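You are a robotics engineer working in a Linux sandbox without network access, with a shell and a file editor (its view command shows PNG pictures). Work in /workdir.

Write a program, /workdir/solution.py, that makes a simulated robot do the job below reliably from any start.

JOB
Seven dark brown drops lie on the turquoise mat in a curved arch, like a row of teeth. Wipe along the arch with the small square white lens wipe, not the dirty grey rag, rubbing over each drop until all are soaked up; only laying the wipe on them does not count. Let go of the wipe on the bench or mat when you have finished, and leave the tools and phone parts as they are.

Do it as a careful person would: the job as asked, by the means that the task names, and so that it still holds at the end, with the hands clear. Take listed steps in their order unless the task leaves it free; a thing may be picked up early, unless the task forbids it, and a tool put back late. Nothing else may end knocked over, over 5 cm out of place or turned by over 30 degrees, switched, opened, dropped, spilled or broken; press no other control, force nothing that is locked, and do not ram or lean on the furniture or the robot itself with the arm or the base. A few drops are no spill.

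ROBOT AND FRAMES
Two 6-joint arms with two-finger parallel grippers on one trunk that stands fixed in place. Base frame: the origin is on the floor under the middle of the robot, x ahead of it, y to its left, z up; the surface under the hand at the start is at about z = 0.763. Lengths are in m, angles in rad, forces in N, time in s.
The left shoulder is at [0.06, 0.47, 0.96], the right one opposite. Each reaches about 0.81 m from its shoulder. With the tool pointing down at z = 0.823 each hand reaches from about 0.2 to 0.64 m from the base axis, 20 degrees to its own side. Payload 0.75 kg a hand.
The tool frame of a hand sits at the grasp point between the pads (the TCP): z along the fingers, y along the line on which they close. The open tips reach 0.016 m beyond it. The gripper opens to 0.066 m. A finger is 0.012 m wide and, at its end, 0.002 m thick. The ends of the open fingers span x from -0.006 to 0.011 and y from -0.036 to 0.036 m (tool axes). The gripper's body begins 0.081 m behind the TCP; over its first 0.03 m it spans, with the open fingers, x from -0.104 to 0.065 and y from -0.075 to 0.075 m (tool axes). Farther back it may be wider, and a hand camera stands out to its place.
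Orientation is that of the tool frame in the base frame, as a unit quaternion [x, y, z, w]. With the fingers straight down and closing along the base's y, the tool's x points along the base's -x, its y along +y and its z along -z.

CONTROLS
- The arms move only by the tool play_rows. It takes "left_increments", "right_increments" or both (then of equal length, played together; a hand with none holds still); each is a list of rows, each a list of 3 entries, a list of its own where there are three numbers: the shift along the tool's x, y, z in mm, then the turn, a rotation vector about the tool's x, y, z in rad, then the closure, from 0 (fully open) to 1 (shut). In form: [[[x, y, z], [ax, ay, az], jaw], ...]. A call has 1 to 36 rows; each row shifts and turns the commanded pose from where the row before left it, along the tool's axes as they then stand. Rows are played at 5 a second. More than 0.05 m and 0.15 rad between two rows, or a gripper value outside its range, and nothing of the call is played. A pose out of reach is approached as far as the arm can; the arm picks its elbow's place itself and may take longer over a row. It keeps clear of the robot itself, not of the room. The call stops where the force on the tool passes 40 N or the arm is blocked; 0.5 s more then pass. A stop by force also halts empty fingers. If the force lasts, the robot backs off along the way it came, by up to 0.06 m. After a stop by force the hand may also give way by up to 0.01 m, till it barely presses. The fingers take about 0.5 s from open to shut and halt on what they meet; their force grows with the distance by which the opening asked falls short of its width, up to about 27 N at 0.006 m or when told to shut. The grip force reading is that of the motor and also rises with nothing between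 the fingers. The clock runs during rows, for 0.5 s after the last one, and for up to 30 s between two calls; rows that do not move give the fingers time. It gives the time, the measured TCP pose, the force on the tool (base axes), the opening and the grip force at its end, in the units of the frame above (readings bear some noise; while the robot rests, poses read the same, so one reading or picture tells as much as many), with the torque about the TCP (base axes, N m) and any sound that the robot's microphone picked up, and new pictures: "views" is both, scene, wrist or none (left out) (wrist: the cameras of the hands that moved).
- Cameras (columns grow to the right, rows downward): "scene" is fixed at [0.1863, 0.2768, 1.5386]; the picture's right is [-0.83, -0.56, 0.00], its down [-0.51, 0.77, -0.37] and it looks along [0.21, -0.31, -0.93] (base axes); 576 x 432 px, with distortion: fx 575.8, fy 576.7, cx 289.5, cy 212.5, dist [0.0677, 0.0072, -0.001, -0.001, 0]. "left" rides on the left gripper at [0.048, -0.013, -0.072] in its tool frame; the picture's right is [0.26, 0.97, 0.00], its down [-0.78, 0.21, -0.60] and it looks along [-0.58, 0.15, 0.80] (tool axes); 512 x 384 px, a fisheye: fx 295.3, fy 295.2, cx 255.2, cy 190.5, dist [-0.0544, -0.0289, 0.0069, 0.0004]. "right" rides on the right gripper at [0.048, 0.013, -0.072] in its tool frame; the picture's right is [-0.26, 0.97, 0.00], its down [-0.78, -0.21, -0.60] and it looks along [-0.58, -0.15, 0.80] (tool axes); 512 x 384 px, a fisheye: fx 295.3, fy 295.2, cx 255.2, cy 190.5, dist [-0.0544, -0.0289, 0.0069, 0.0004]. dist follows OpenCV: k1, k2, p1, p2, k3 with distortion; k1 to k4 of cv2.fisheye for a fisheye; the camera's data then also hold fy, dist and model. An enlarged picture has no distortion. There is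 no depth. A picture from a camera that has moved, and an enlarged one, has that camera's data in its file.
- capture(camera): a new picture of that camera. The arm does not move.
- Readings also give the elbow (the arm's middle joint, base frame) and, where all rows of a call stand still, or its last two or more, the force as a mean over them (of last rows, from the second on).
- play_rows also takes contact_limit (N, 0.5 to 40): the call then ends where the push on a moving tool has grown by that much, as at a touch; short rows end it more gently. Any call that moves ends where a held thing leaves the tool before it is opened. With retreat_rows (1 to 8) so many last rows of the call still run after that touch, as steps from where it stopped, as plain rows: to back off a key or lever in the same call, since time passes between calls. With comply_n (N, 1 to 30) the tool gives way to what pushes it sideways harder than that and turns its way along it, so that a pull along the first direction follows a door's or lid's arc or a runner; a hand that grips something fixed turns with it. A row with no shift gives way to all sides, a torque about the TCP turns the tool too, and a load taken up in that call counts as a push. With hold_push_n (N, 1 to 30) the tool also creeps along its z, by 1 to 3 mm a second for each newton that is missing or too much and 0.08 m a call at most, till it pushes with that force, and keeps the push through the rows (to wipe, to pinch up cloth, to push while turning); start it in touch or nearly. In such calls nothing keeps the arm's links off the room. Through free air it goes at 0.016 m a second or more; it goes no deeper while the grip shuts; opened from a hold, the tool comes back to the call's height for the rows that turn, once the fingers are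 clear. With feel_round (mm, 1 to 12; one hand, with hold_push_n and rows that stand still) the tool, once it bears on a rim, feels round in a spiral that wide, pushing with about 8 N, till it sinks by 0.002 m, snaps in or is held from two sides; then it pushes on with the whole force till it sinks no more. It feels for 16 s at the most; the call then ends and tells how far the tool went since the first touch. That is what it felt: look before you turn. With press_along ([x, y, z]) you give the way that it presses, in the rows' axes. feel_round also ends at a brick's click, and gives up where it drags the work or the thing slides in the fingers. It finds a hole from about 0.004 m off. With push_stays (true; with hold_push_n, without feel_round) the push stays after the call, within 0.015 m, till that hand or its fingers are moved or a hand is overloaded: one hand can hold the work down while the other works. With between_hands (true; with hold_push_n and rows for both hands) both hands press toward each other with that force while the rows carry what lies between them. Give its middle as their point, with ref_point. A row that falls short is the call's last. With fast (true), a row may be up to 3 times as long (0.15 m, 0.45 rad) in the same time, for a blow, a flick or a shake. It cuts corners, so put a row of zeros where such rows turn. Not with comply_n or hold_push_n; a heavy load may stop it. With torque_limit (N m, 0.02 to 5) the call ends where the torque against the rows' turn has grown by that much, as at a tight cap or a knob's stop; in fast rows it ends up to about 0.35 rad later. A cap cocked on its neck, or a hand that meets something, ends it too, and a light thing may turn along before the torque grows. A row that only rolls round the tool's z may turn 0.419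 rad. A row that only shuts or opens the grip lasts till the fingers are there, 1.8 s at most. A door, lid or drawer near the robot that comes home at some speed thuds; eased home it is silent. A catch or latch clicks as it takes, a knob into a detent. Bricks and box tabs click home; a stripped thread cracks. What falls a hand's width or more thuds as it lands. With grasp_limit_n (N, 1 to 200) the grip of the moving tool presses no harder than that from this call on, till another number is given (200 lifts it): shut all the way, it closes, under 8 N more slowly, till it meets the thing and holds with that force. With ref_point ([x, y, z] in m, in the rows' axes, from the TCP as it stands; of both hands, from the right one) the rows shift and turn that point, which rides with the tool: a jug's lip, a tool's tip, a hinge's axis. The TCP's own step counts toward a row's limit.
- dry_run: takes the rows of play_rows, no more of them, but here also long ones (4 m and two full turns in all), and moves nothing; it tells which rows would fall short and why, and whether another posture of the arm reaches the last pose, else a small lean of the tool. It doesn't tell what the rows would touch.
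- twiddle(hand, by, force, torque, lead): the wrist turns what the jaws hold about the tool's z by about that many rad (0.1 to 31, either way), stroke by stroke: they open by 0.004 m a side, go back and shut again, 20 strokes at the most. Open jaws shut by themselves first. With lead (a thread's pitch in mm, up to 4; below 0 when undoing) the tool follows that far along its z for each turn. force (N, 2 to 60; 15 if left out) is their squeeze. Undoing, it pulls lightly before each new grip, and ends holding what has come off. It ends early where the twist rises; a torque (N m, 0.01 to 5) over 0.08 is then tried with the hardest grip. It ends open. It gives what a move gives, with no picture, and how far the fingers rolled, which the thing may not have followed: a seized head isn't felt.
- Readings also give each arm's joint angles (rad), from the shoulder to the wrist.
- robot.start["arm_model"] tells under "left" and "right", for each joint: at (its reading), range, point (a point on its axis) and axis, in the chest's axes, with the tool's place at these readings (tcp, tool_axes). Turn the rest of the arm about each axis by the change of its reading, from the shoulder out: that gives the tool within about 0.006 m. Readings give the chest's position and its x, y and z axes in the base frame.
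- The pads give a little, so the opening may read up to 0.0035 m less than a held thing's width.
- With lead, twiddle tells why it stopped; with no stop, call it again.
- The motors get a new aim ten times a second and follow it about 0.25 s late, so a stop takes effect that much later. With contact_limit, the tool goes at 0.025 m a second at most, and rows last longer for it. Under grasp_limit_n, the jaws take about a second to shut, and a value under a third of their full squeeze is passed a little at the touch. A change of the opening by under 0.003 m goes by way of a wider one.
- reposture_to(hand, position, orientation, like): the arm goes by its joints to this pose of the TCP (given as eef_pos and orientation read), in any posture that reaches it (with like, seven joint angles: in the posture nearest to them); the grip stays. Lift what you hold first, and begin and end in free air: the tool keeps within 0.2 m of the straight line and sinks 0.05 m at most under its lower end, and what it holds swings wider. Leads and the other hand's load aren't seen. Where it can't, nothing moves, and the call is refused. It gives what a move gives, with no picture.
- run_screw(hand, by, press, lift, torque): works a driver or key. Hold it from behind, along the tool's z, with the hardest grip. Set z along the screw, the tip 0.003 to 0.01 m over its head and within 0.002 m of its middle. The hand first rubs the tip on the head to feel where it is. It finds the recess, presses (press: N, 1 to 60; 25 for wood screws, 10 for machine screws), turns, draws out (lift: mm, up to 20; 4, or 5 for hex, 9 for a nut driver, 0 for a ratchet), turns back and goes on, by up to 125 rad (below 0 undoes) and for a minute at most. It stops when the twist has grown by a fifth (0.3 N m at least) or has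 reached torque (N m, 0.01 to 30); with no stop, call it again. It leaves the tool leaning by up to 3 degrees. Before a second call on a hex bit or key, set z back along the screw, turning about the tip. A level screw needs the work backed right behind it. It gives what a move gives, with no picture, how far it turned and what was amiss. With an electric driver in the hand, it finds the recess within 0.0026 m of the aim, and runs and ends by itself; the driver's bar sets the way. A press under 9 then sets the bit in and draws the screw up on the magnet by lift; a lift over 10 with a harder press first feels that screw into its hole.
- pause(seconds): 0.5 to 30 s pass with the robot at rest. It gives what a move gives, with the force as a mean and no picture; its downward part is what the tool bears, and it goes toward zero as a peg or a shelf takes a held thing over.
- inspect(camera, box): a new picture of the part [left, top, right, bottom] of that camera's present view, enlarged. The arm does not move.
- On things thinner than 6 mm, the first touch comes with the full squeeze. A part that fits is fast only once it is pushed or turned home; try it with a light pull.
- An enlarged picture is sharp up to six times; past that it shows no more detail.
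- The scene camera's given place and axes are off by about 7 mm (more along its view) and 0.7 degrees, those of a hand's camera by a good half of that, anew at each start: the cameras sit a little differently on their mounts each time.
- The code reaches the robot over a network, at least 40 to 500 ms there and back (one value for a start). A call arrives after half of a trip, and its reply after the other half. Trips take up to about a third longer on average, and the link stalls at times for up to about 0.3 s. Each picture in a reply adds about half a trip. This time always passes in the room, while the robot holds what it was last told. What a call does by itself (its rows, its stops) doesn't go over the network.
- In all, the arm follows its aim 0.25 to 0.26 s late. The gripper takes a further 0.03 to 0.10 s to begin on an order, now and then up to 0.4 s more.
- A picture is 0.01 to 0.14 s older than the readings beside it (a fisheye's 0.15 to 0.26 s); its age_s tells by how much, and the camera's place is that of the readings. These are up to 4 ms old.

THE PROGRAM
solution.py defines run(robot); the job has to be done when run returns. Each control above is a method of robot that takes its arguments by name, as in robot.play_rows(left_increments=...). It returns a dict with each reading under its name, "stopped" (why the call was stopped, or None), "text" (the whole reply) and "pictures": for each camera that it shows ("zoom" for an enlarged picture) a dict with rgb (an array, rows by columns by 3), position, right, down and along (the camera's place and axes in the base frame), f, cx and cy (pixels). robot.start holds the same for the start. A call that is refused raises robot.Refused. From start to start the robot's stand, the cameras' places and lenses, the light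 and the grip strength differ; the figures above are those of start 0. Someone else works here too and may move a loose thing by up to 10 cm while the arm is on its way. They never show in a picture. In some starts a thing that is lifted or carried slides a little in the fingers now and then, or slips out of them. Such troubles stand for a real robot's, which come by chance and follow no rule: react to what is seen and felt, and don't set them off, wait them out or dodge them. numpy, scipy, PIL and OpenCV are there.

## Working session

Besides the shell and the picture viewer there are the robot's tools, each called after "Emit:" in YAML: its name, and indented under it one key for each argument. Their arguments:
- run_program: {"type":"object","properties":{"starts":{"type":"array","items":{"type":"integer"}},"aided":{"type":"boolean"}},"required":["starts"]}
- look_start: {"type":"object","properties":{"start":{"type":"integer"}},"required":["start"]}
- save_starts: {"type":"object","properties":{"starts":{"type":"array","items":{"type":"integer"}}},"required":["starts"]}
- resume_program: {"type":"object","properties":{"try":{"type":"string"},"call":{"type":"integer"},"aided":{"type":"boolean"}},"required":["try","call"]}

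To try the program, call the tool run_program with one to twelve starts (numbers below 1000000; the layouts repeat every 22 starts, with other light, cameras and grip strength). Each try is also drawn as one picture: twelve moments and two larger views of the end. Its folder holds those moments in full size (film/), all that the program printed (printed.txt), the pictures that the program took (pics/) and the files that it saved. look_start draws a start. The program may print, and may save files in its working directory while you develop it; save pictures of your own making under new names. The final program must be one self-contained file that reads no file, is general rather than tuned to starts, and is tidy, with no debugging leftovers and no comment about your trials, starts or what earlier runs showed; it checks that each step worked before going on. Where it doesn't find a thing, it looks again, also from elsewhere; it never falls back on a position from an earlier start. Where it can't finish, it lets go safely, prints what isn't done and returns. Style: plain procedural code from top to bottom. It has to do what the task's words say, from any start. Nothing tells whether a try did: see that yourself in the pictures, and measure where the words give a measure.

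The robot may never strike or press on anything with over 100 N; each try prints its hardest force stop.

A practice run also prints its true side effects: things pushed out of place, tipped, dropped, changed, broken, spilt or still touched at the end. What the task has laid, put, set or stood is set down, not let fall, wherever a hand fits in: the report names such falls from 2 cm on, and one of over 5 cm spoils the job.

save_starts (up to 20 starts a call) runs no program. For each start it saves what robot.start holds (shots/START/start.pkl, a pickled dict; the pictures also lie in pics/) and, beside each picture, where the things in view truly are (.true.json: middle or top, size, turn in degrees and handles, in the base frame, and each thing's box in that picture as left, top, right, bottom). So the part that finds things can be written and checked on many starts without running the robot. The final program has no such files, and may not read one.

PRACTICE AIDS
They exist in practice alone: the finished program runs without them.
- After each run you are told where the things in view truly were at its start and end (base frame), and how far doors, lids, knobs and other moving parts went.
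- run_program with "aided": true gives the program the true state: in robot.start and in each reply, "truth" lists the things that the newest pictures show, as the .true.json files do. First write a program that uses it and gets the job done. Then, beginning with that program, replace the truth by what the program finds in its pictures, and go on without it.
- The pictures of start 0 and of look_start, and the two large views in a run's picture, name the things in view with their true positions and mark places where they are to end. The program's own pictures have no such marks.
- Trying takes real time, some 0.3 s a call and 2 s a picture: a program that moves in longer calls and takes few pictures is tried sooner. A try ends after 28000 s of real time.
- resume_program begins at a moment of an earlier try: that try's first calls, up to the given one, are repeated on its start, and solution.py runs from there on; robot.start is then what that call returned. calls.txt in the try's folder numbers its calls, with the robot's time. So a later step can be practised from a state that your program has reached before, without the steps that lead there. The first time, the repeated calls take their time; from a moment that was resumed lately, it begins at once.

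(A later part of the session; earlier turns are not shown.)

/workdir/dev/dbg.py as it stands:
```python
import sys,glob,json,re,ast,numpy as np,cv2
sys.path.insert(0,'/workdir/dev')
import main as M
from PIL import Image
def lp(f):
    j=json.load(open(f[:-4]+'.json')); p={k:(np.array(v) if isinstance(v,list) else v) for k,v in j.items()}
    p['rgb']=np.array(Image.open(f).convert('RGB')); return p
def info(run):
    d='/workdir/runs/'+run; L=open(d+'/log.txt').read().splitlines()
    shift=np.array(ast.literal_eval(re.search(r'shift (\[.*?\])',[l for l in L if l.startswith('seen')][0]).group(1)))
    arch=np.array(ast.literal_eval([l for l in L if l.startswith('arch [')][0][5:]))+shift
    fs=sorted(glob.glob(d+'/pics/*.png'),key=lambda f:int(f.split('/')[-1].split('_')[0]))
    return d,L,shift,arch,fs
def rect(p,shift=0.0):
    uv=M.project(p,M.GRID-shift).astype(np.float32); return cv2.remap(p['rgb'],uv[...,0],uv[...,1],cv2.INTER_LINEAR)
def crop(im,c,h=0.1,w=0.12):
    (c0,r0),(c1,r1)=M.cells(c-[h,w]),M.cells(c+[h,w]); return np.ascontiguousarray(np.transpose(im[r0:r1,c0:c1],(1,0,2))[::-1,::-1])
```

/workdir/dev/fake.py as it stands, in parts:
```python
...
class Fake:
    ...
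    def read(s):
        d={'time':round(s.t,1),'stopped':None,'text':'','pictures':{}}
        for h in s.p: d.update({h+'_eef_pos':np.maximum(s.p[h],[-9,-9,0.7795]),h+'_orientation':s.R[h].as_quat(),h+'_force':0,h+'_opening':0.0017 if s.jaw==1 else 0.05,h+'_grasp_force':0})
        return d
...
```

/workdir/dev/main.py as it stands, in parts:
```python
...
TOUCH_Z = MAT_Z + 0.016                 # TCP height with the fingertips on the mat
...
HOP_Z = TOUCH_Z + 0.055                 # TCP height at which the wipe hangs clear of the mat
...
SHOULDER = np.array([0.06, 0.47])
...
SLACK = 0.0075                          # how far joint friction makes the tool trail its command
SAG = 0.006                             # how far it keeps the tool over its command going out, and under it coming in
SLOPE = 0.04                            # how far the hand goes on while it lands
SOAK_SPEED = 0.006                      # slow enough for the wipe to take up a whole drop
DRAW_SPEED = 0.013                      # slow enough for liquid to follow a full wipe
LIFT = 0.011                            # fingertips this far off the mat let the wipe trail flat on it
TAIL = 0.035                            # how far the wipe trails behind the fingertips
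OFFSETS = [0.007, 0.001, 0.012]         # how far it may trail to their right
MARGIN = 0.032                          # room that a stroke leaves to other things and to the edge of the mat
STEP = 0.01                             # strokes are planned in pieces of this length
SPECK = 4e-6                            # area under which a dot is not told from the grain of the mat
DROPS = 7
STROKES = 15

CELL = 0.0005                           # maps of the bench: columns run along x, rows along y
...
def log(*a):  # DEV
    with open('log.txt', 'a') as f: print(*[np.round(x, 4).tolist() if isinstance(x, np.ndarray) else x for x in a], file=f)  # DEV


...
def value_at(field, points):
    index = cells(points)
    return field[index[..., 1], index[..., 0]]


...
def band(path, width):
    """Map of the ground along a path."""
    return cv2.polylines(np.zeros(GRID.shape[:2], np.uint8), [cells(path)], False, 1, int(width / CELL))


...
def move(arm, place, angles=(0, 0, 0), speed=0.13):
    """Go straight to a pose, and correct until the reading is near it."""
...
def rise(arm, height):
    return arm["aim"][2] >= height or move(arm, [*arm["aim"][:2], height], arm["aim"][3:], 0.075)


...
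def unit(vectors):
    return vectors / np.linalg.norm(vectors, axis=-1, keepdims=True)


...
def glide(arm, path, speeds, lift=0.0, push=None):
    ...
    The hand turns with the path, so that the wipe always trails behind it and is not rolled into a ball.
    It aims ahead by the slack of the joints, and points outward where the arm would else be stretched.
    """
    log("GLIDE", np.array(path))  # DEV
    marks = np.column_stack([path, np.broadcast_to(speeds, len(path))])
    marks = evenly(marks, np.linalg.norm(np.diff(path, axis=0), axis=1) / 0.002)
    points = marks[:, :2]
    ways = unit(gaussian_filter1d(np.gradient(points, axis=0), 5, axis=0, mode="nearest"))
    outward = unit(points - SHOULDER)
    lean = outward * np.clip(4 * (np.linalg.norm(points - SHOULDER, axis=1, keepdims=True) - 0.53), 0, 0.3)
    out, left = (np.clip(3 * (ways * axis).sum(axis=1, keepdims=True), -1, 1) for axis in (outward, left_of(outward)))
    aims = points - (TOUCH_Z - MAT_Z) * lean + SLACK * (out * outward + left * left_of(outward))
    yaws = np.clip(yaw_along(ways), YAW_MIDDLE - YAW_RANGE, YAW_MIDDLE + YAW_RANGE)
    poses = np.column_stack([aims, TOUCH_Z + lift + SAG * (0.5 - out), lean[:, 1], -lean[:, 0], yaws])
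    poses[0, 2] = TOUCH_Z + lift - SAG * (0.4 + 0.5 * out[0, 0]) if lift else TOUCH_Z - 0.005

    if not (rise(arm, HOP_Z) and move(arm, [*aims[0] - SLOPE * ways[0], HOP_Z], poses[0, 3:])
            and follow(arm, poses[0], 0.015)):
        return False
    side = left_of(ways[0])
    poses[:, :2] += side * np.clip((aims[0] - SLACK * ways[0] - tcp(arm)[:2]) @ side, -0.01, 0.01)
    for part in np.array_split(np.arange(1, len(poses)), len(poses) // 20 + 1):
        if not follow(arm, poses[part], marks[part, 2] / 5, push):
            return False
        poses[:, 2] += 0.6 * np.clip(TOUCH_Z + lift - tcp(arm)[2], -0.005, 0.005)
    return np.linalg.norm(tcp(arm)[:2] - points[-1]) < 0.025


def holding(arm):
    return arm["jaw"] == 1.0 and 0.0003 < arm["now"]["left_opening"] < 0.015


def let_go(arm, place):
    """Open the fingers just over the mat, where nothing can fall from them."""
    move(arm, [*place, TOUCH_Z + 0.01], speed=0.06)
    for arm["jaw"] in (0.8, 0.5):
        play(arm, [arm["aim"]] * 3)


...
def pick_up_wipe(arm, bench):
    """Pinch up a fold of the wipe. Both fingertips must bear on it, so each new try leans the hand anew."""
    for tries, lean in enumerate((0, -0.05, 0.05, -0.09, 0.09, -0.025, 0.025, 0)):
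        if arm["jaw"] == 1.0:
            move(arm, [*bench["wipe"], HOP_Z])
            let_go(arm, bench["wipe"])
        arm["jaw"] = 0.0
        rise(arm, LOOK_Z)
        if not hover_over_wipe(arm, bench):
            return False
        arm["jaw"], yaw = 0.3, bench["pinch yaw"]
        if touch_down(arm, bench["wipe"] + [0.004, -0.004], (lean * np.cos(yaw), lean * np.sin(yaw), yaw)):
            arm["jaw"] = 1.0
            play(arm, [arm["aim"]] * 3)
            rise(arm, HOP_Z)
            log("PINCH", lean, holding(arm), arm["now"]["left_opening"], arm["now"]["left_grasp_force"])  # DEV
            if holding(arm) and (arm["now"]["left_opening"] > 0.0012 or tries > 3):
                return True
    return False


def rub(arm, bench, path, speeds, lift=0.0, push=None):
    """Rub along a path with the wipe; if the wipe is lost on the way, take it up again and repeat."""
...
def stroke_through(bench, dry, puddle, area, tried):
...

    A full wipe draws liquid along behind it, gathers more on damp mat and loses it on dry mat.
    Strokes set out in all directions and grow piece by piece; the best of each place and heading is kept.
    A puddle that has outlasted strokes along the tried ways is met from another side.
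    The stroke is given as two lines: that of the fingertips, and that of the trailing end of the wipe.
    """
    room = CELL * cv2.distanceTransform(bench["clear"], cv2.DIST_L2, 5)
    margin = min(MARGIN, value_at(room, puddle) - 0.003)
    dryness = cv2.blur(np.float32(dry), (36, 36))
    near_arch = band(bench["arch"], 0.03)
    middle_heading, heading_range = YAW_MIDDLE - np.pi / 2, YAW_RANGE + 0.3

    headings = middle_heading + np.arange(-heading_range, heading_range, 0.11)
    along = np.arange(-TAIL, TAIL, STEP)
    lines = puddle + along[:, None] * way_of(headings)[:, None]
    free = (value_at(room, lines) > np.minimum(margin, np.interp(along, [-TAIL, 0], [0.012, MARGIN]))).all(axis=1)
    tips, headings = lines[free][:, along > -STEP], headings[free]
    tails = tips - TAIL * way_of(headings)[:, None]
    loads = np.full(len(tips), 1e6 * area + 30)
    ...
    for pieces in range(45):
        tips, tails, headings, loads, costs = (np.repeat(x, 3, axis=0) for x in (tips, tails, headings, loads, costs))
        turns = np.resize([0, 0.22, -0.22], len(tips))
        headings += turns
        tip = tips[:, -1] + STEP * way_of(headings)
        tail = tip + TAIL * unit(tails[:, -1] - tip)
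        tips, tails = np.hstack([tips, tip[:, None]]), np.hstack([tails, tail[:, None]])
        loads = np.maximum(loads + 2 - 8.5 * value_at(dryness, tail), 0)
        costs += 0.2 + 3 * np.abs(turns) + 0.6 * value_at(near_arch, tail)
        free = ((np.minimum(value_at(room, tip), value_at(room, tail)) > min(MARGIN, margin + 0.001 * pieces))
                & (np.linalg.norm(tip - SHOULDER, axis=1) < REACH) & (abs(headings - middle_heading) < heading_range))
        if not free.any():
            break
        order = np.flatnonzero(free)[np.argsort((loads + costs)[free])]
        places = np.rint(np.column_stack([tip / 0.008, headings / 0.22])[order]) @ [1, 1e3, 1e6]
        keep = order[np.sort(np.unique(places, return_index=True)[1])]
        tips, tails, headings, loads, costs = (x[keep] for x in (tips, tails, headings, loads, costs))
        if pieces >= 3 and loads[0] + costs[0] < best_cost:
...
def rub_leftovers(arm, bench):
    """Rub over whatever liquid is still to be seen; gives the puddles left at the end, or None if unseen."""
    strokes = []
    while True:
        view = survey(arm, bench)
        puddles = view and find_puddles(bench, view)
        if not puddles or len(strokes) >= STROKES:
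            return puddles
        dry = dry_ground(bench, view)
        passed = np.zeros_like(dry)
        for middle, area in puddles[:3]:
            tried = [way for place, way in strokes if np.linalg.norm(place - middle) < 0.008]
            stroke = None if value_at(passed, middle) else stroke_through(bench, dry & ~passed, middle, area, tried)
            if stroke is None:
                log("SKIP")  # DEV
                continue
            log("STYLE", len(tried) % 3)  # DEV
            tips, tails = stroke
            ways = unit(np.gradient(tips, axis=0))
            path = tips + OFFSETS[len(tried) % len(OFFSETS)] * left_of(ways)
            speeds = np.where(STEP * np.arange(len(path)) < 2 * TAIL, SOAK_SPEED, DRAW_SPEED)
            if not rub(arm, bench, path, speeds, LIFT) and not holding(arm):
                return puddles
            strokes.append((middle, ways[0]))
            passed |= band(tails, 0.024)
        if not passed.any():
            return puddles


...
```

```bash
cd /workdir/dev; cat > /tmp/hp3.py <<'E'
import glob,sys
from PIL import Image,ImageDraw
rows=[]
for r in sys.argv[1:]:
    fs=sorted(glob.glob('/workdir/runs/%s/pics/*left.png'%r),key=lambda f:int(f.split('/')[-1].split('_')[0]))
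    L=open('/workdir/runs/%s/log.txt'%r).read().splitlines()
    n=sum(l.startswith('HANDPIC') for l in L); m=sum(l.startswith('lying') for l in L)
    fs=fs[-(n+m):-m]
    idx=[0,1,3,5,7,9]
    rows.append((r,[(i,fs[i]) for i in idx if i<len(fs)]))
W,H=300,240
O=Image.new('RGB',(W*6,H*len(rows)))
for j,(r,fs) in enumerate(rows):
    for k,(i,f) in enumerate(fs):
        I=Image.open(f).convert('RGB').crop((225,55,425,215)).resize((W,H),Image.LANCZOS); ImageDraw.Draw(I).text((3,3),'%s %d'%(r[-2:],i),fill=(255,0,0)); O.paste(I,(W*k,H*j))
O.save('/tmp/h.png')
E
python3 /tmp/hp3.py 048_start63 048_start65 048_start67 048_start66 048_start68; cat reg.py | head -40; cat eff.py | head -60
```

```text
import sys,numpy as np
import eff
R=[p for p in eff.rows if 'style' in p and p['area']>=10]
y=np.array([min(p['after']/p['area'],1.5) for p in R]); S=np.array([p['style'] for p in R]); runs=np.array([p['run'] for p in R])
yc=y.copy()
for r in np.unique(runs): print(r,(runs==r).sum(),y[runs==r].mean().round(2)); yc[runs==r]-=y[runs==r].mean()
for k in range(S.shape[1]):
    print('factor',k,[(v,int((S[:,k]==v).sum()),round(y[S[:,k]==v].mean(),2),round(yc[S[:,k]==v].mean(),2),round(yc[S[:,k]==v].std()/np.sqrt((S[:,k]==v).sum()),2)) for v in np.unique(S[:,k]).tolist()])
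for name,f in (('rnd',lambda p:p['rnd']),('z',lambda p:round(p['z']/0.003)*3),('head',lambda p:int(round(p['head']/60))%6*60)):
    g=np.array([f(p) for p in R]); print(name,[(v,int((g==v).sum()),float(round(y[g==v].mean(),2))) for v in np.unique(g).tolist()])
"""per-stroke effect: eff.py RUNPREFIX..."""
import sys,glob,re,ast,numpy as np
rows=[]
for pre in sys.argv[1:]:
  for d in sorted(glob.glob('/workdir/runs/%s*'%pre)):
    L=open(d+'/log.txt').read().splitlines(); pend=[]; rnd=0; k=0; inst=False
    for i,l in enumerate(L):
        if l.startswith('SURVEY'):
            S=ast.literal_eval(l[l.index('['):]); rnd+=1
            for p in pend:
                p['after']=sum(a for a,x,y in S if np.hypot(x-p['pos'][0],y-p['pos'][1])<0.008); rows.append(p)
            pend=[]
        if l.startswith('STROKE'):
            m=re.match(r'STROKE (\[.*?\]) (\d+) heading (\d+)',l)
            pend.append(dict(run=d.split('/')[-1],rnd=rnd,pos=ast.literal_eval(m[1]),area=int(m[2]),head=int(m[3]),stop=''))
        if l.startswith('SKIP') and L[i-1].startswith('STROKE'): pend.pop()
        if l.startswith('STYLE'): pend[-1]['style']=tuple(map(float,l.split()[1:]))
        if 'stopped' in l and pend: pend[-1]['stop']='STOP'
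        if l.startswith('HANDPIC'):
            k+=1
            if pend:
                j=i-1; pend[-1]['z']=ast.literal_eval(re.search(r'\[.*?\]',L[j])[0])[2]; pend[-1]['k']=k; pend[-1]['open']=re.search(r'open (\S+)',L[j])[1]
for p in rows:
    w=np.array(p['pos'])-[0.06,0.47]; p['out']=np.cos(np.radians(p['head'])-np.arctan2(w[1],w[0]))
if __name__=='__main__':
  for st in sorted({p.get('style') for p in rows}):
    print('STYLE',st)
    for p in sorted([p for p in rows if p.get('style')==st],key=lambda p:p['out']):
        print('  %s r%d k%2d out %5.2f head %3d z %.4f  %3d -> %3d  %s %s'%(p['run'][-7:],p['rnd'],p.get('k',0),p['out'],p['head'],p.get('z',0),p['area'],p['after'],'***' if p['after']<0.4*p['area'] else '*' if p['after']<0.75*p['area'] else '',p['stop']))
```

View /tmp/h.png

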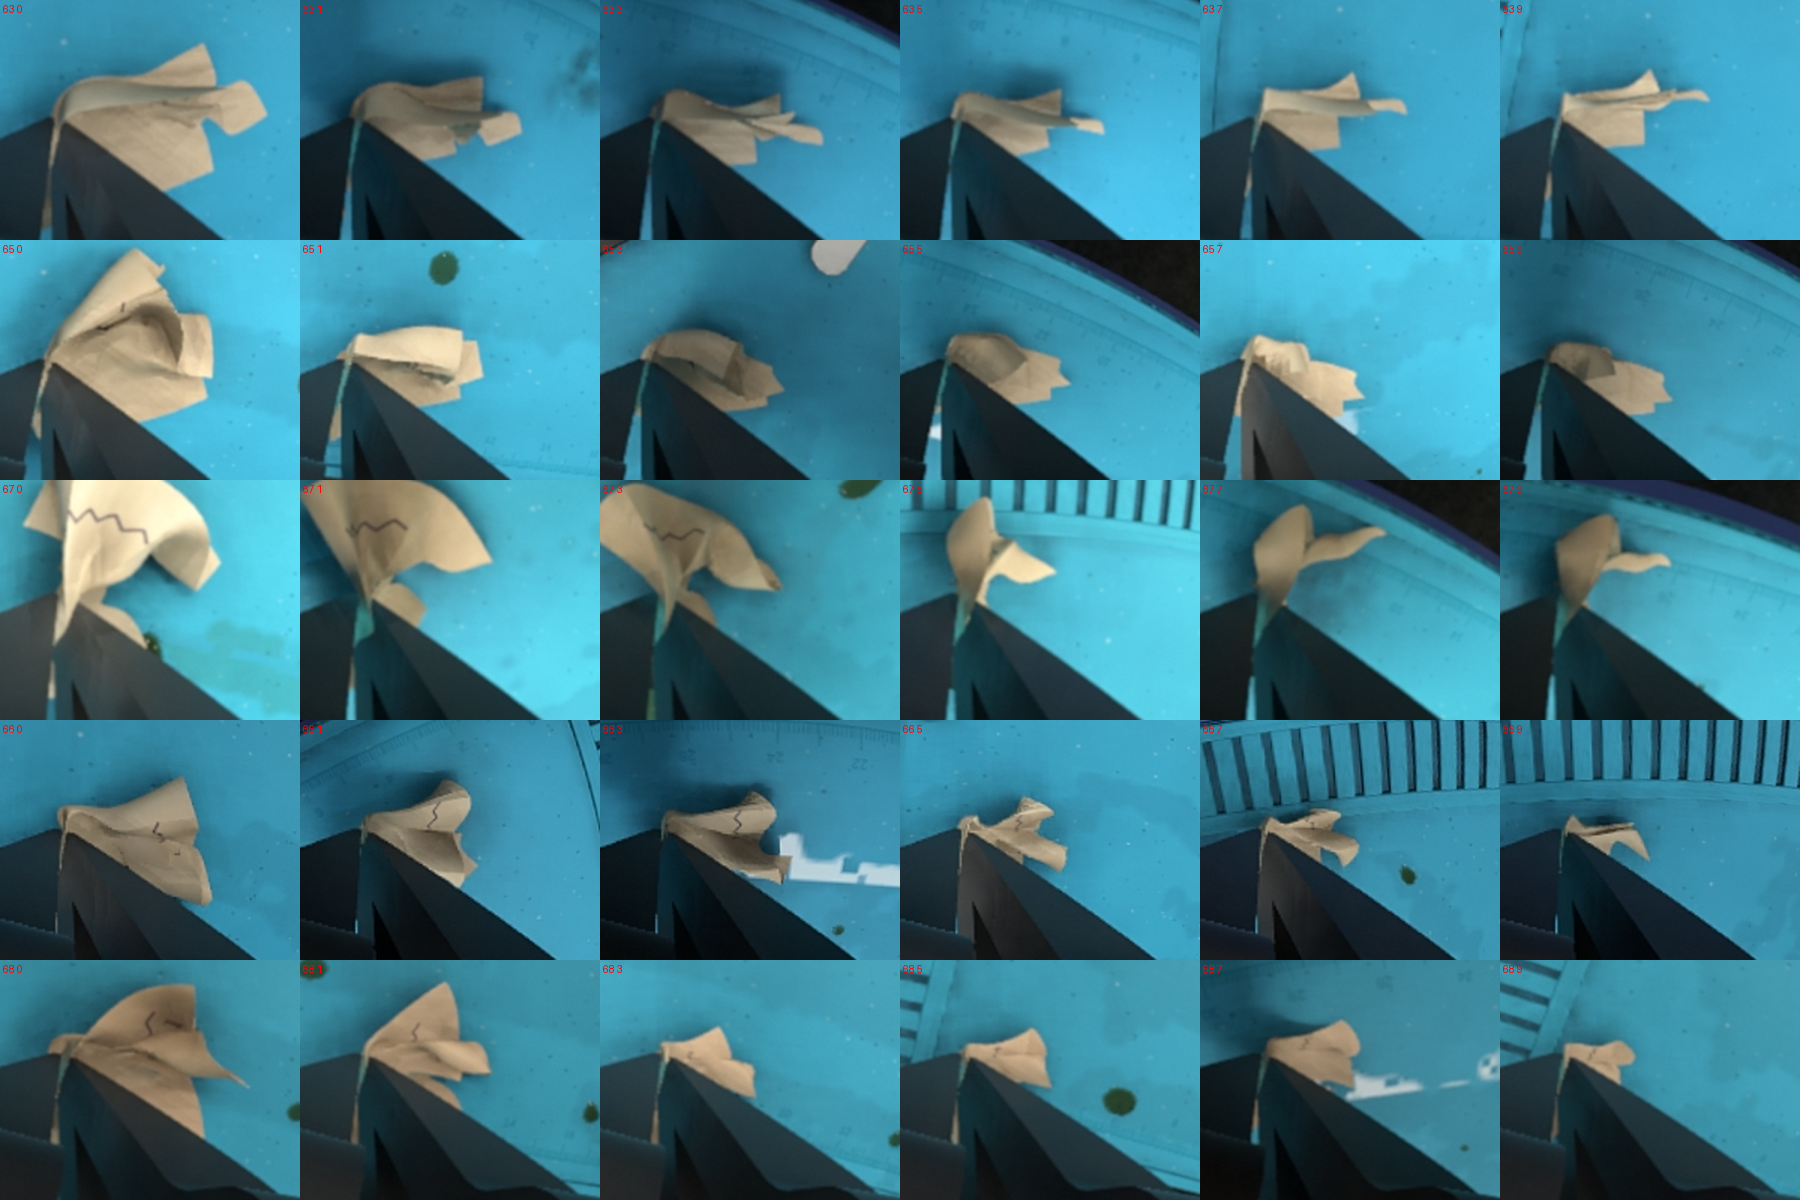

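```bash
cd /workdir/dev; python3 - <<'E'
import sys; sys.argv=['x','048']
import eff,numpy as np
R=[p for p in eff.rows if 'style' in p]
for p in sorted(R,key=lambda p:(p['head']//30,p['run'])):
    print('%s k%2d h%3d s%d (%.3f,%.3f) %3d>%3d %s'%(p['run'][-2:],p.get('k',0),p['head'],p['style'][0],*p['pos'],p['area'],p['after'],'***' if p['after']<0.4*p['area'] else '*' if p['after']<0.75*p['area'] else '!!' if p['after']>1.3*p['area'] else ''))
E
for f in ../runs/04[678]_*/log.txt; do grep -B2 "^PINCH" $f | grep -v '^--' | awk -v r=${f:8:11} '/PINCH/{printf "%s lean %s before %s after %s | ", r, $2, a, $4} {a=b; for(i=1;i<=NF;i++) if($i=="open") b=$(i+1)} END{print ""}'; done | cut -c1-250
```

```text
67 k 4 h 14 s0 (0.288,0.216)  77>  0 ***
68 k 2 h  1 s0 (0.357,0.232) 217>  0 ***
68 k 5 h  1 s0 (0.361,0.241)  42>  0 ***
63 k 4 h 59 s0 (0.398,0.060) 104>  0 ***
63 k 6 h 52 s0 (0.407,0.104)  77> 40 *
63 k13 h 59 s0 (0.397,0.084) 109>  0 ***
64 k 7 h 59 s0 (0.333,0.049)  19>  0 ***
66 k 8 h 52 s0 (0.344,-0.025)  22>  0 ***
69 k 8 h 59 s0 (0.382,0.022)  20>  0 ***
62 k 5 h 77 s0 (0.414,0.064)  22>  0 ***
63 k15 h 77 s0 (0.406,0.105) 162>161 
64 k 3 h 71 s0 (0.368,0.046)  71>  0 ***
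64 k 5 h 77 s0 (0.419,0.143)  29>  0 ***
66 k 6 h 65 s0 (0.374,-0.007)   7>  0 ***
66 k11 h 77 s0 (0.404,0.135)   6>  0 ***
69 k 9 h 77 s0 (0.334,-0.036)  11>  0 ***
62 k 4 h 96 s0 (0.445,0.105)  34>  0 ***
62 k 8 h103 s0 (0.441,0.136)  13> 19 !!
62 k12 h 96 s0 (0.353,0.010)   8>  0 ***
62 k13 h103 s2 (0.442,0.136)  21> 28 !!
62 k15 h103 s0 (0.441,0.136)  28> 20 *
62 k16 h115 s0 (0.357,0.033)  17>  0 ***
63 k10 h115 s0 (0.387,0.073)  47>  0 ***
64 k 2 h109 s0 (0.425,0.063) 139> 28 ***
64 k 9 h 96 s0 (0.336,0.107)  10>  0 ***
65 k 5 h103 s0 (0.450,0.046)  42> 33 
65 k 9 h115 s2 (0.445,0.043)  99> 72 *
65 k10 h 96 s2 (0.445,0.111)  96> 13 ***
65 k13 h109 s0 (0.442,0.135)  59> 55 
65 k14 h 96 s1 (0.407,0.022)  33> 42 
66 k 2 h 96 s0 (0.427,0.015)  92>  0 ***
66 k 5 h109 s0 (0.350,-0.032)  22>  0 ***
66 k10 h 96 s0 (0.337,0.001)   8>  0 ***
67 k 2 h109 s0 (0.370,0.059) 491>  0 ***
67 k 5 h115 s0 (0.391,0.044) 227>176 
67 k 7 h 96 s0 (0.391,0.113)  64> 33 *
67 k 8 h115 s1 (0.391,0.044) 176>172 
67 k10 h103 s0 (0.386,0.138)  42> 42 
67 k11 h115 s2 (0.392,0.045) 172>188 
67 k15 h 90 s0 (0.355,0.027) 131> 80 *
67 k16 h103 s2 (0.386,0.137)  12> 15 
68 k 6 h 90 s0 (0.328,0.050)  37> 12 ***
68 k12 h103 s1 (0.434,0.138)  26>  4 ***
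68 k13 h115 s2 (0.435,0.046)  19>  0 ***
69 k 5 h 90 s0 (0.440,0.077)  22>  0 ***
69 k12 h 90 s1 (0.442,0.050)   9>  0 ***
62 k 7 h128 s0 (0.370,0.111)  13>  0 ***
63 k 2 h134 s0 (0.425,0.056) 367> 86 ***
63 k 9 h134 s0 (0.392,0.054)  35>  0 ***
63 k12 h134 s0 (0.444,0.096)  25> 16 *
64 k 8 h134 s1 (0.370,0.051)  12>  0 ***
65 k 3 h122 s0 (0.425,0.060)  95>  0 ***
65 k 4 h141 s0 (0.446,0.113)  65> 47 *
66 k 3 h128 s0 (0.444,0.061)  33>  0 ***
67 k12 h147 s2 (0.361,0.026) 126>131 
67 k14 h122 s0 (0.391,0.045) 188>173 
68 k 7 h122 s0 (0.439,0.040)  80>  0 ***
68 k11 h128 s0 (0.434,0.138)  36> 26 *
69 k10 h141 s0 (0.442,0.050)   8>  9 
63 k 7 h178 s1 (0.443,0.080)  26>  0 ***
63 k 8 h159 s1 (0.406,0.102)  40> 40 
62 k14 h191 s0 (0.425,0.134)  13>  0 ***
65 k11 h185 s0 (0.408,0.021)  26> 33 
65 k12 h197 s1 (0.441,0.044)  72> 43 *
67 k 6 h185 s0 (0.361,0.027) 159>154 
67 k 9 h197 s1 (0.363,0.027) 154>126 
62 k 6 h216 s0 (0.403,0.107)   9>  0 ***
62 k 9 h210 s0 (0.420,0.156)  12>  0 ***
63 k 5 h216 s1 (0.429,0.055)  86> 11 ***
63 k16 h210 s0 (0.445,0.043)  62>  7 ***
64 k 6 h222 s1 (0.427,0.063)  28>  0 ***
65 k 6 h229 s0 (0.370,0.239)  30> 18 *
65 k 7 h229 s1 (0.444,0.109)  47> 96 !!
65 k 8 h222 s1 (0.450,0.046)  33> 99 !!
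65 k15 h235 s1 (0.442,0.135)  55> 74 !!
65 k16 h222 s2 (0.440,0.046)  43> 45 
68 k10 h210 s0 (0.436,0.049)  48> 19 ***
64 k 4 h248 s0 (0.351,0.107)   5>  0 ***
66 k 4 h267 s0 (0.341,0.169)  79>  0 ***
66 k 9 h241 s0 (0.407,0.202)  23>  0 ***
68 k14 h260 s2 (0.434,0.138)   4>  0 ***
69 k11 h267 s0 (0.332,0.190)  58>  0 ***
62 k10 h285 s1 (0.442,0.136)  19> 21 
63 k 3 h273 s0 (0.439,0.086) 127> 26 ***
63 k14 h273 s1 (0.444,0.096)  16>  0 ***
66 k 7 h273 s0 (0.333,0.137)  31>  0 ***
67 k 3 h285 s0 (0.388,0.126) 479>  0 ***
67 k13 h279 s1 (0.386,0.138)  42> 12 ***
68 k 8 h279 s0 (0.315,0.220)  63>  0 ***
68 k 9 h273 s0 (0.438,0.111)  42>  0 ***
69 k 6 h285 s1 (0.373,0.166)  47>  0 ***
69 k 7 h273 s0 (0.331,0.046)  20>  0 ***
62 k 2 h323 s0 (0.369,0.221) 301>  0 ***
62 k 3 h311 s0 (0.368,0.161)  66>  0 ***
63 k11 h311 s2 (0.403,0.108)  40> 28 *
68 k 3 h323 s0 (0.346,0.176)  31>  0 ***
69 k 3 h311 s0 (0.369,0.105)  19>  0 ***
62 k11 h336 s0 (0.369,0.234)   8>  0 ***
65 k 2 h348 s0 (0.372,0.224) 319>  0 ***
68 k 4 h342 s0 (0.365,0.224) 170>  0 ***
69 k 2 h336 s0 (0.369,0.165) 218>  0 ***
69 k 4 h336 s0 (0.341,0.193) 125>  0 ***
046_start52 lean 0 before 0.0021 after 0.0019 | 
046_start53 lean 0 before 0.0015 after 0.0015 | 
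046_start54 lean 0 before 0.0017 after 0.0017 | 
046_start55 lean 0 before 0.0003 after 0.0003 | 046_start55 lean -0.05 before 0.0016 after 0.0016 | 
046_start56 lean 0 before 0.0044 after 0.0018 | 
046_start57 lean 0 before 0.0019 after 0.0019 | 
046_start58 lean 0 before 0.0017 after 0.0017 | 
046_start59 lean 0 before 0.0017 after 0.0017 | 
047_start52 lean 0 before 0.0028 after 0.0021 | 
047_start53 lean 0 before 0.0017 after 0.0017 | 
047_start55 lean 0 before 0.0019 after 0.0019 | 
047_start56 lean 0 before 0.0016 after 0.0016 | 
047_start58 lean 0 before 0.0018 after 0.0018 | 
047_start59 lean 0 before 0.0013 after 0.0013 | 
047_start60 lean 0 before 0.0015 after 0.0015 | 
047_start61 lean 0 before 0.0 after 0.0 | 047_start61 lean -0.05 before 0.0007 after 0.0007 | 047_start61 lean 0 before 0.0023 after 0.0023 | 
048_start62 lean 0 before 0.0063 after 0.0016 | 
048_start63 lean 0 before 0.0016 after 0.0015 | 
048_start64 lean 0 before 0.0001 after 0.0001 | 048_start64 lean -0.05 before 0.0018 after 0.0018 | 
048_start65 lean 0 before 0.0014 after 0.0014 | 
048_start66 lean 0 before 0.0 after 0.0 | 048_start66 lean -0.05 before 0.0002 after 0.0002 | 048_start66 lean 0.05 before 0.0016 after 0.0016 | 
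048_start67 lean 0 before 0.0007 after 0.0008 | 048_start67 lean -0.05 before 0.0024 after 0.0019 | 
048_start68 lean 0 before 0.0 after 0.0 | 048_start68 lean -0.05 before 0.0023 after 0.0021 | 
048_start69 lean 0 before 0.0001 after 0.0001 | 048_start69 lean -0.05 before 0.0016 after 0.0016 | 
```

```bash
cd /workdir/dev; cat > /tmp/heat2.py <<'E'
import sys,glob,re,ast,numpy as np,cv2
from PIL import Image,ImageDraw
S=4000;W,H=1400,760
I=Image.new('RGB',(W,H),'white');D=ImageDraw.Draw(I)
px=lambda p:(W/2-(p[1]-0.01)*S,260-p[0]*S)
A=[]
for d in sorted(glob.glob('/workdir/runs/04[2-8]_*')):
    try: L=open(d+'/log.txt').read().splitlines()
    except: continue
    try:
        shift=np.array(ast.literal_eval(re.search(r'shift (\[.*?\])',[l for l in L if l.startswith('seen')][0]).group(1)))
        arch=np.array(ast.literal_eval([l for l in L if l.startswith('arch [')][0][5:]))+shift
    except: continue
    c=arch.mean(0); A.append(arch-c)
    Ss=[ast.literal_eval(l[l.index('['):]) for l in L if l.startswith('SURVEY')]
    for k,s in enumerate(Ss):
        for a,x,y in s:
            if a<8: continue
            n=sum(any(np.hypot(x-u,y-v)<0.007 for _,u,v in t) for t in Ss[max(0,k-2):k])
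            X,Y=px(np.array([x,y])-c); r=np.sqrt(a)*0.7
            D.ellipse([X-r,Y-r,X+r,Y+r],outline=[(150,150,255),(255,160,0),(200,0,0)][n] if k else (0,200,0))
for q in np.mean([a for a in A if len(a)==7],0):
    X,Y=px(q); D.ellipse([X-28,Y-28,X+28,Y+28],outline=(0,0,0))
print(np.mean([a for a in A if len(a)==7],0).round(3))
for x in np.arange(-0.1,0.061,0.02): D.text((2,px((x,0))[1]),'%.2f'%x,fill=0)
for y in np.arange(-0.16,0.181,0.02): D.text((px((0,y))[0],2),'%.2f'%y,fill=0)
I.save('/tmp/heat.png')
E
python3 /tmp/heat2.py
```

```text
[[-0.027  0.049]
 [-0.001  0.043]
 [ 0.016  0.025]
 [ 0.024 -0.   ]
 [ 0.016 -0.024]
 [-0.001 -0.044]
 [-0.027 -0.05 ]]
```

View /tmp/heat.png

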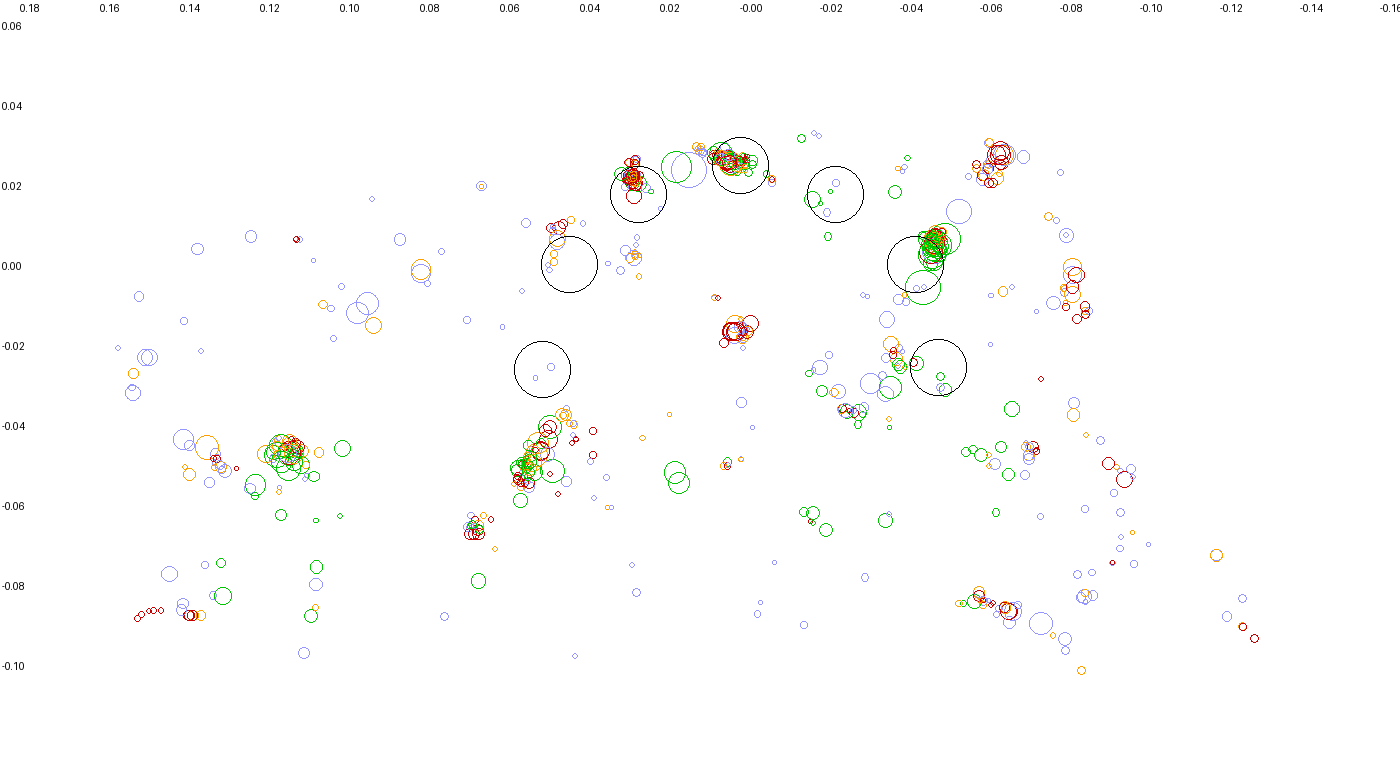

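```bash
cd /workdir/dev; cp main.py main_v11.py; python3 - <<'E'
s=open('main.py').read()
def rep(a,b):
    global s
    assert s.count(a)==1,a
    s=s.replace(a,b)
rep('''SAG = 0.006                             # how far it keeps the tool over its command going out, and under it coming in
''','''SAG = [0.3, 0.6], [0.004, 0.023]        # by distance from the shoulder: how much lower it runs coming in than going out
''')
rep('''LIFT = 0.011                            # fingertips this far off the mat let the wipe trail flat on it
TAIL = 0.035                            # how far the wipe trails behind the fingertips
OFFSETS = [0.007, 0.001, 0.012]         # how far it may trail to their right
''','''TAIL = 0.035                            # how far the wipe trails behind the fingertips
OFFSETS = [0.006, 0.0, 0.012]           # how far it may trail to their right
LIFTS = [0.01, 0.006]                   # fingertips this far off the mat let it trail flat
''')
rep('''DROPS = 7
STROKES = 15
''','''DROPS = 7
PATIENCE = 800                          # time after which no further round of strokes is begun
''')
rep('''    outward = unit(points - SHOULDER)
    lean = outward * np.clip(4 * (np.linalg.norm(points - SHOULDER, axis=1, keepdims=True) - 0.53), 0, 0.3)
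''','''    outward, reach = unit(points - SHOULDER), np.linalg.norm(points - SHOULDER, axis=1, keepdims=True)
    lean = outward * np.clip(4 * (reach - 0.53), 0, 0.3)
''')
rep('''    poses = np.column_stack([aims, TOUCH_Z + lift + SAG * (0.5 - out), lean[:, 1], -lean[:, 0], yaws])
    poses[0, 2] = TOUCH_Z + lift - SAG * (0.4 + 0.5 * out[0, 0]) if lift else TOUCH_Z - 0.005
''','''    coming_in = (1 - out) / 2
    coming_in[0] = np.clip(-2 * ways[0] @ outward[0] - 0.7, 0, 1)
    heights = TOUCH_Z + lift - 0.0025 + coming_in * np.interp(reach, *SAG)
    heights[0] -= 0.0025
    poses = np.column_stack([aims, heights, lean[:, 1], -lean[:, 0], yaws])
''')
rep('''def let_go(arm, place):
    """Open the fingers just over the mat, where nothing can fall from them."""
    move(arm, [*place, TOUCH_Z + 0.01], speed=0.06)
''','''def let_go(arm):
    """Open the fingers just over the mat, where nothing can fall from them."""
    move(arm, [*arm["aim"][:2], TOUCH_Z + 0.01], arm["aim"][3:], 0.06)
''')
rep('''    for tries, lean in enumerate((0, -0.05, 0.05, -0.09, 0.09, -0.025, 0.025, 0)):
        if arm["jaw"] == 1.0:
            move(arm, [*bench["wipe"], HOP_Z])
            let_go(arm, bench["wipe"])
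        arm["jaw"] = 0.0
''','''    if arm["jaw"] == 1.0:
        move(arm, [*bench["wipe"], HOP_Z])
        let_go(arm)
    for tries, lean in enumerate((0, -0.05, 0.05, -0.09, 0.09, -0.025, 0.025, 0)):
        arm["jaw"] = 0.0
''')
rep('''            rise(arm, HOP_Z)
            log("PINCH", lean, holding(arm), arm["now"]["left_opening"], arm["now"]["left_grasp_force"])  # DEV
            if holding(arm) and (arm["now"]["left_opening"] > 0.0012 or tries > 3):
                return True
''','''            log("PINCH", lean, holding(arm), arm["now"]["left_opening"], arm["now"]["left_grasp_force"])  # DEV
            if arm["now"]["left_opening"] > 0.0012 or tries > 3:
                rise(arm, HOP_Z)
                if holding(arm):
                    return True
            let_go(arm)
''')
rep('''    dryness = cv2.blur(np.float32(dry), (36, 36))
    near_arch = band(bench["arch"], 0.03)
''','''    dryness = cv2.blur(np.float32(dry), (36, 36))
    near_arch = cv2.blur(np.float32(band(bench["arch"][1:-1], 0.085)), (24, 24))
''')
rep('''        costs += 0.2 + 3 * np.abs(turns) + 0.6 * value_at(near_arch, tail)
''','''        costs += 0.2 + 3 * np.abs(turns) + value_at(near_arch, tail) * (3 + 6 * value_at(dryness, tail))
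''')
rep('''if not puddles or len(strokes) >= STROKES:''','''if not puddles or arm["now"]["time"] > PATIENCE:''')
rep('''path, speeds, LIFT) and''','''path, speeds, LIFTS[len(tried) % len(LIFTS)]) and''')
rep('''log("STYLE", len(tried) % 3)''','''log("STYLE", len(tried) % 6)''')
open('main.py','w').write(s)
E
cat plan.py; cat /tmp/t.py | head -50
```

```text
from dbg import *
import time
from PIL import ImageDraw
T=[]
for arg in sys.argv[1:]:
    run,k=arg.split(':'); d,L,shift,arch,fs=info(run); Z=[f for f in fs if 'zoom' in f]; nS=sum(l.startswith('SURVEY') for l in L); Z=Z[-nS-1:]
    b=M.map_bench(M.top_view(lp([f for f in fs if 'scene' in f][1]),shift),arch,shift); b['before']=M.top_view(lp(Z[0]),shift); b['rubbed'][:]=1
    p=lp(Z[int(k)]); v=M.top_view(p,shift); P=M.find_puddles(b,v); dry=M.dry_ground(b,v); passed=np.zeros_like(dry)
    im=rect(p,shift); im[(dry==0)]=im[dry==0]*0.75; im[b['clear']==0]=im[b['clear']==0]*0.5
    for (m,a),c in zip(P[:3],((255,0,0),(255,255,0),(255,0,255),(255,255,255))):
        if M.value_at(passed,m): continue
        t=time.time(); path,tr=M.stroke_through(b,dry&~passed,m,a,[]) or (None,None); print(arg,round(a*1e6),None if path is None else len(path),round(time.time()-t,2),end=' | ')
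        if path is not None: cv2.polylines(im,[M.cells(path)],False,c,2); cv2.circle(im,tuple(M.cells(path[-1]).tolist()),6,c,-1); passed|=M.band(tr,0.024)
    T.append(cv2.resize(crop(im,arch.mean(0)+[-0.02,0.025],0.1,0.16),(512,320),interpolation=cv2.INTER_AREA))
while len(T)%3: T.append(T[0]*0)
Image.fromarray(np.vstack([np.hstack(T[i:i+3]) for i in range(0,len(T),3)])).save('/tmp/o.png')
import sys; sys.path.insert(0,'/workdir/dev')
import fake, main as M, numpy as np, time
r=fake.Fake(0); r.capture=lambda **k:None; arm=M.new_arm(r,'left'); v=M.top_view(r.start['pictures']['scene'])
arch=np.array([[0.3382,0.1657],[0.3641,0.1589],[0.3808,0.1412],[0.388,0.1162],[0.381,0.0926],[0.3636,0.0729],[0.3383,0.0669]])+[0.06,-0.055]
b=M.map_bench(v,arch,np.zeros(2)); arm['jaw']=1.0; M.move(arm,[0.39,0.19,0.82]); b['before']=v
M.survey=lambda a,b:v; M.STROKES=3; M.hand_view=lambda a:v
t=time.time(); print(M.rub_arch(arm,b),r.t); print(M.rub_leftovers(arm,b) is None,r.t,r.mx,time.time()-t); print(M.put_down_wipe(arm,b),r.t)
```

```bash
cd /workdir/dev; python3 plan.py 048_start62:1 048_start63:1 048_start64:1 048_start65:1 048_start66:1 048_start67:1 048_start68:1 048_start69:1 048_start65:2 048_start68:2 048_start69:2 048_start63:2; echo; sed -i 's/M.STROKES=3/M.PATIENCE=200/' /tmp/t.py; python3 /tmp/t.py
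```

```text
048_start62:1 301 31 0.11 | 048_start62:1 66 13 0.07 | 048_start62:1 34 24 0.17 | 048_start63:1 366 50 0.13 | 048_start63:1 104 22 0.11 | 048_start64:1 139 34 0.17 | 048_start65:1 320 32 0.11 | 048_start65:1 95 50 0.15 | 048_start66:1 91 33 0.12 | 048_start66:1 33 20 0.09 | 048_start66:1 29 25 0.08 | 048_start67:1 492 50 0.15 | 048_start67:1 480 50 0.17 | 048_start68:1 218 32 0.11 | 048_start68:1 31 13 0.08 | 048_start69:1 218 25 0.06 | 048_start69:1 95 35 0.1 | 048_start65:2 65 44 0.15 | 048_start65:2 42 36 0.13 | 048_start68:2 170 27 0.1 | 048_start68:2 42 21 0.11 | 048_start68:2 37 23 0.03 | 048_start69:2 126 26 0.08 | 048_start69:2 22 16 0.09 | 048_start63:2 86 28 0.13 | 048_start63:2 76 41 0.1 | 048_start63:2 26 27 0.14 | 
True 69.2
False 307.6 0.13552364219334698 0.658564567565918
True 320.40000000000003
```

View /tmp/o.png

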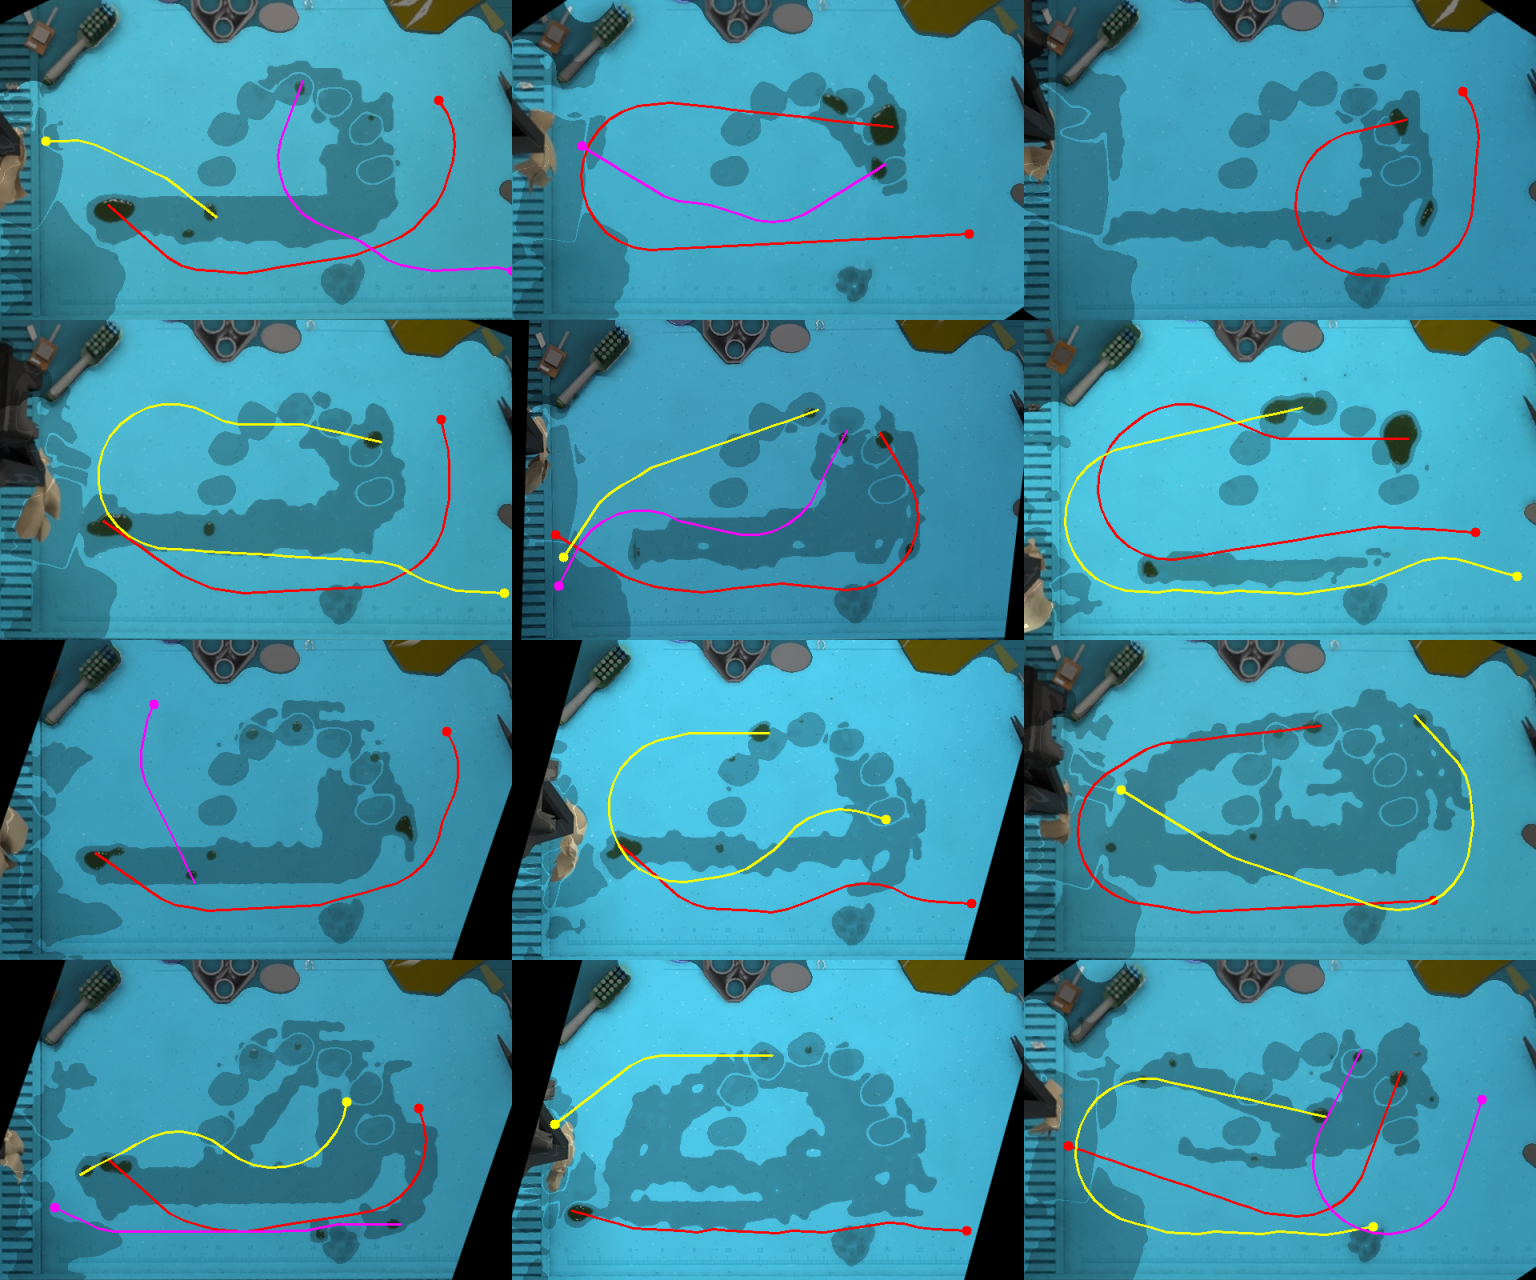

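```bash
cd /workdir/dev; python3 - <<'E'
s=open('main.py').read()
def rep(a,b):
    global s
    assert s.count(a)==1,a
    s=s.replace(a,b)
rep('''    dryness = cv2.blur(np.float32(dry), (36, 36))
    near_arch = cv2.blur(np.float32(band(bench["arch"][1:-1], 0.085)), (24, 24))
''','''    near_arch = cv2.blur(np.float32(band(bench["arch"][1:-1], 0.085)), (24, 24))
    dryness = cv2.blur(np.float32(dry), (36, 36)) * (1 - near_arch)
''')
rep("value_at(near_arch, tail) * (3 + 6 * value_at(dryness, tail))","8 * value_at(near_arch, tail)")
open('main.py','w').write(s)
E
python3 plan.py 048_start62:1 048_start63:1 048_start64:1 048_start65:1 048_start66:1 048_start67:1 048_start68:1 048_start69:1 048_start65:2 048_start68:3 048_start62:3 048_start63:2
```

```text
048_start62:1 301 32 0.1 | 048_start62:1 66 13 0.07 | 048_start62:1 34 25 0.18 | 048_start63:1 366 33 0.09 | 048_start63:1 127 49 0.12 | 048_start64:1 139 34 0.12 | 048_start65:1 320 31 0.1 | 048_start65:1 95 14 0.13 | 048_start65:1 48 13 0.08 | 048_start66:1 91 30 0.11 | 048_start66:1 33 26 0.1 | 048_start66:1 29 23 0.09 | 048_start67:1 492 36 0.15 | 048_start67:1 480 50 0.17 | 048_start68:1 218 32 0.1 | 048_start68:1 31 12 0.08 | 048_start69:1 218 25 0.06 | 048_start69:1 95 41 0.1 | 048_start69:1 19 13 0.05 | 048_start65:2 65 45 0.15 | 048_start65:2 42 35 0.13 | 048_start68:3 78 28 0.1 | 048_start68:3 63 25 0.04 | 048_start68:3 42 9 0.12 | 048_start62:3 14 17 0.04 | 048_start62:3 13 19 0.12 | 048_start62:3 12 25 0.11 | 048_start63:2 86 29 0.1 | 048_start63:2 76 19 0.08 | 048_start63:2 26 26 0.12 | 
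```

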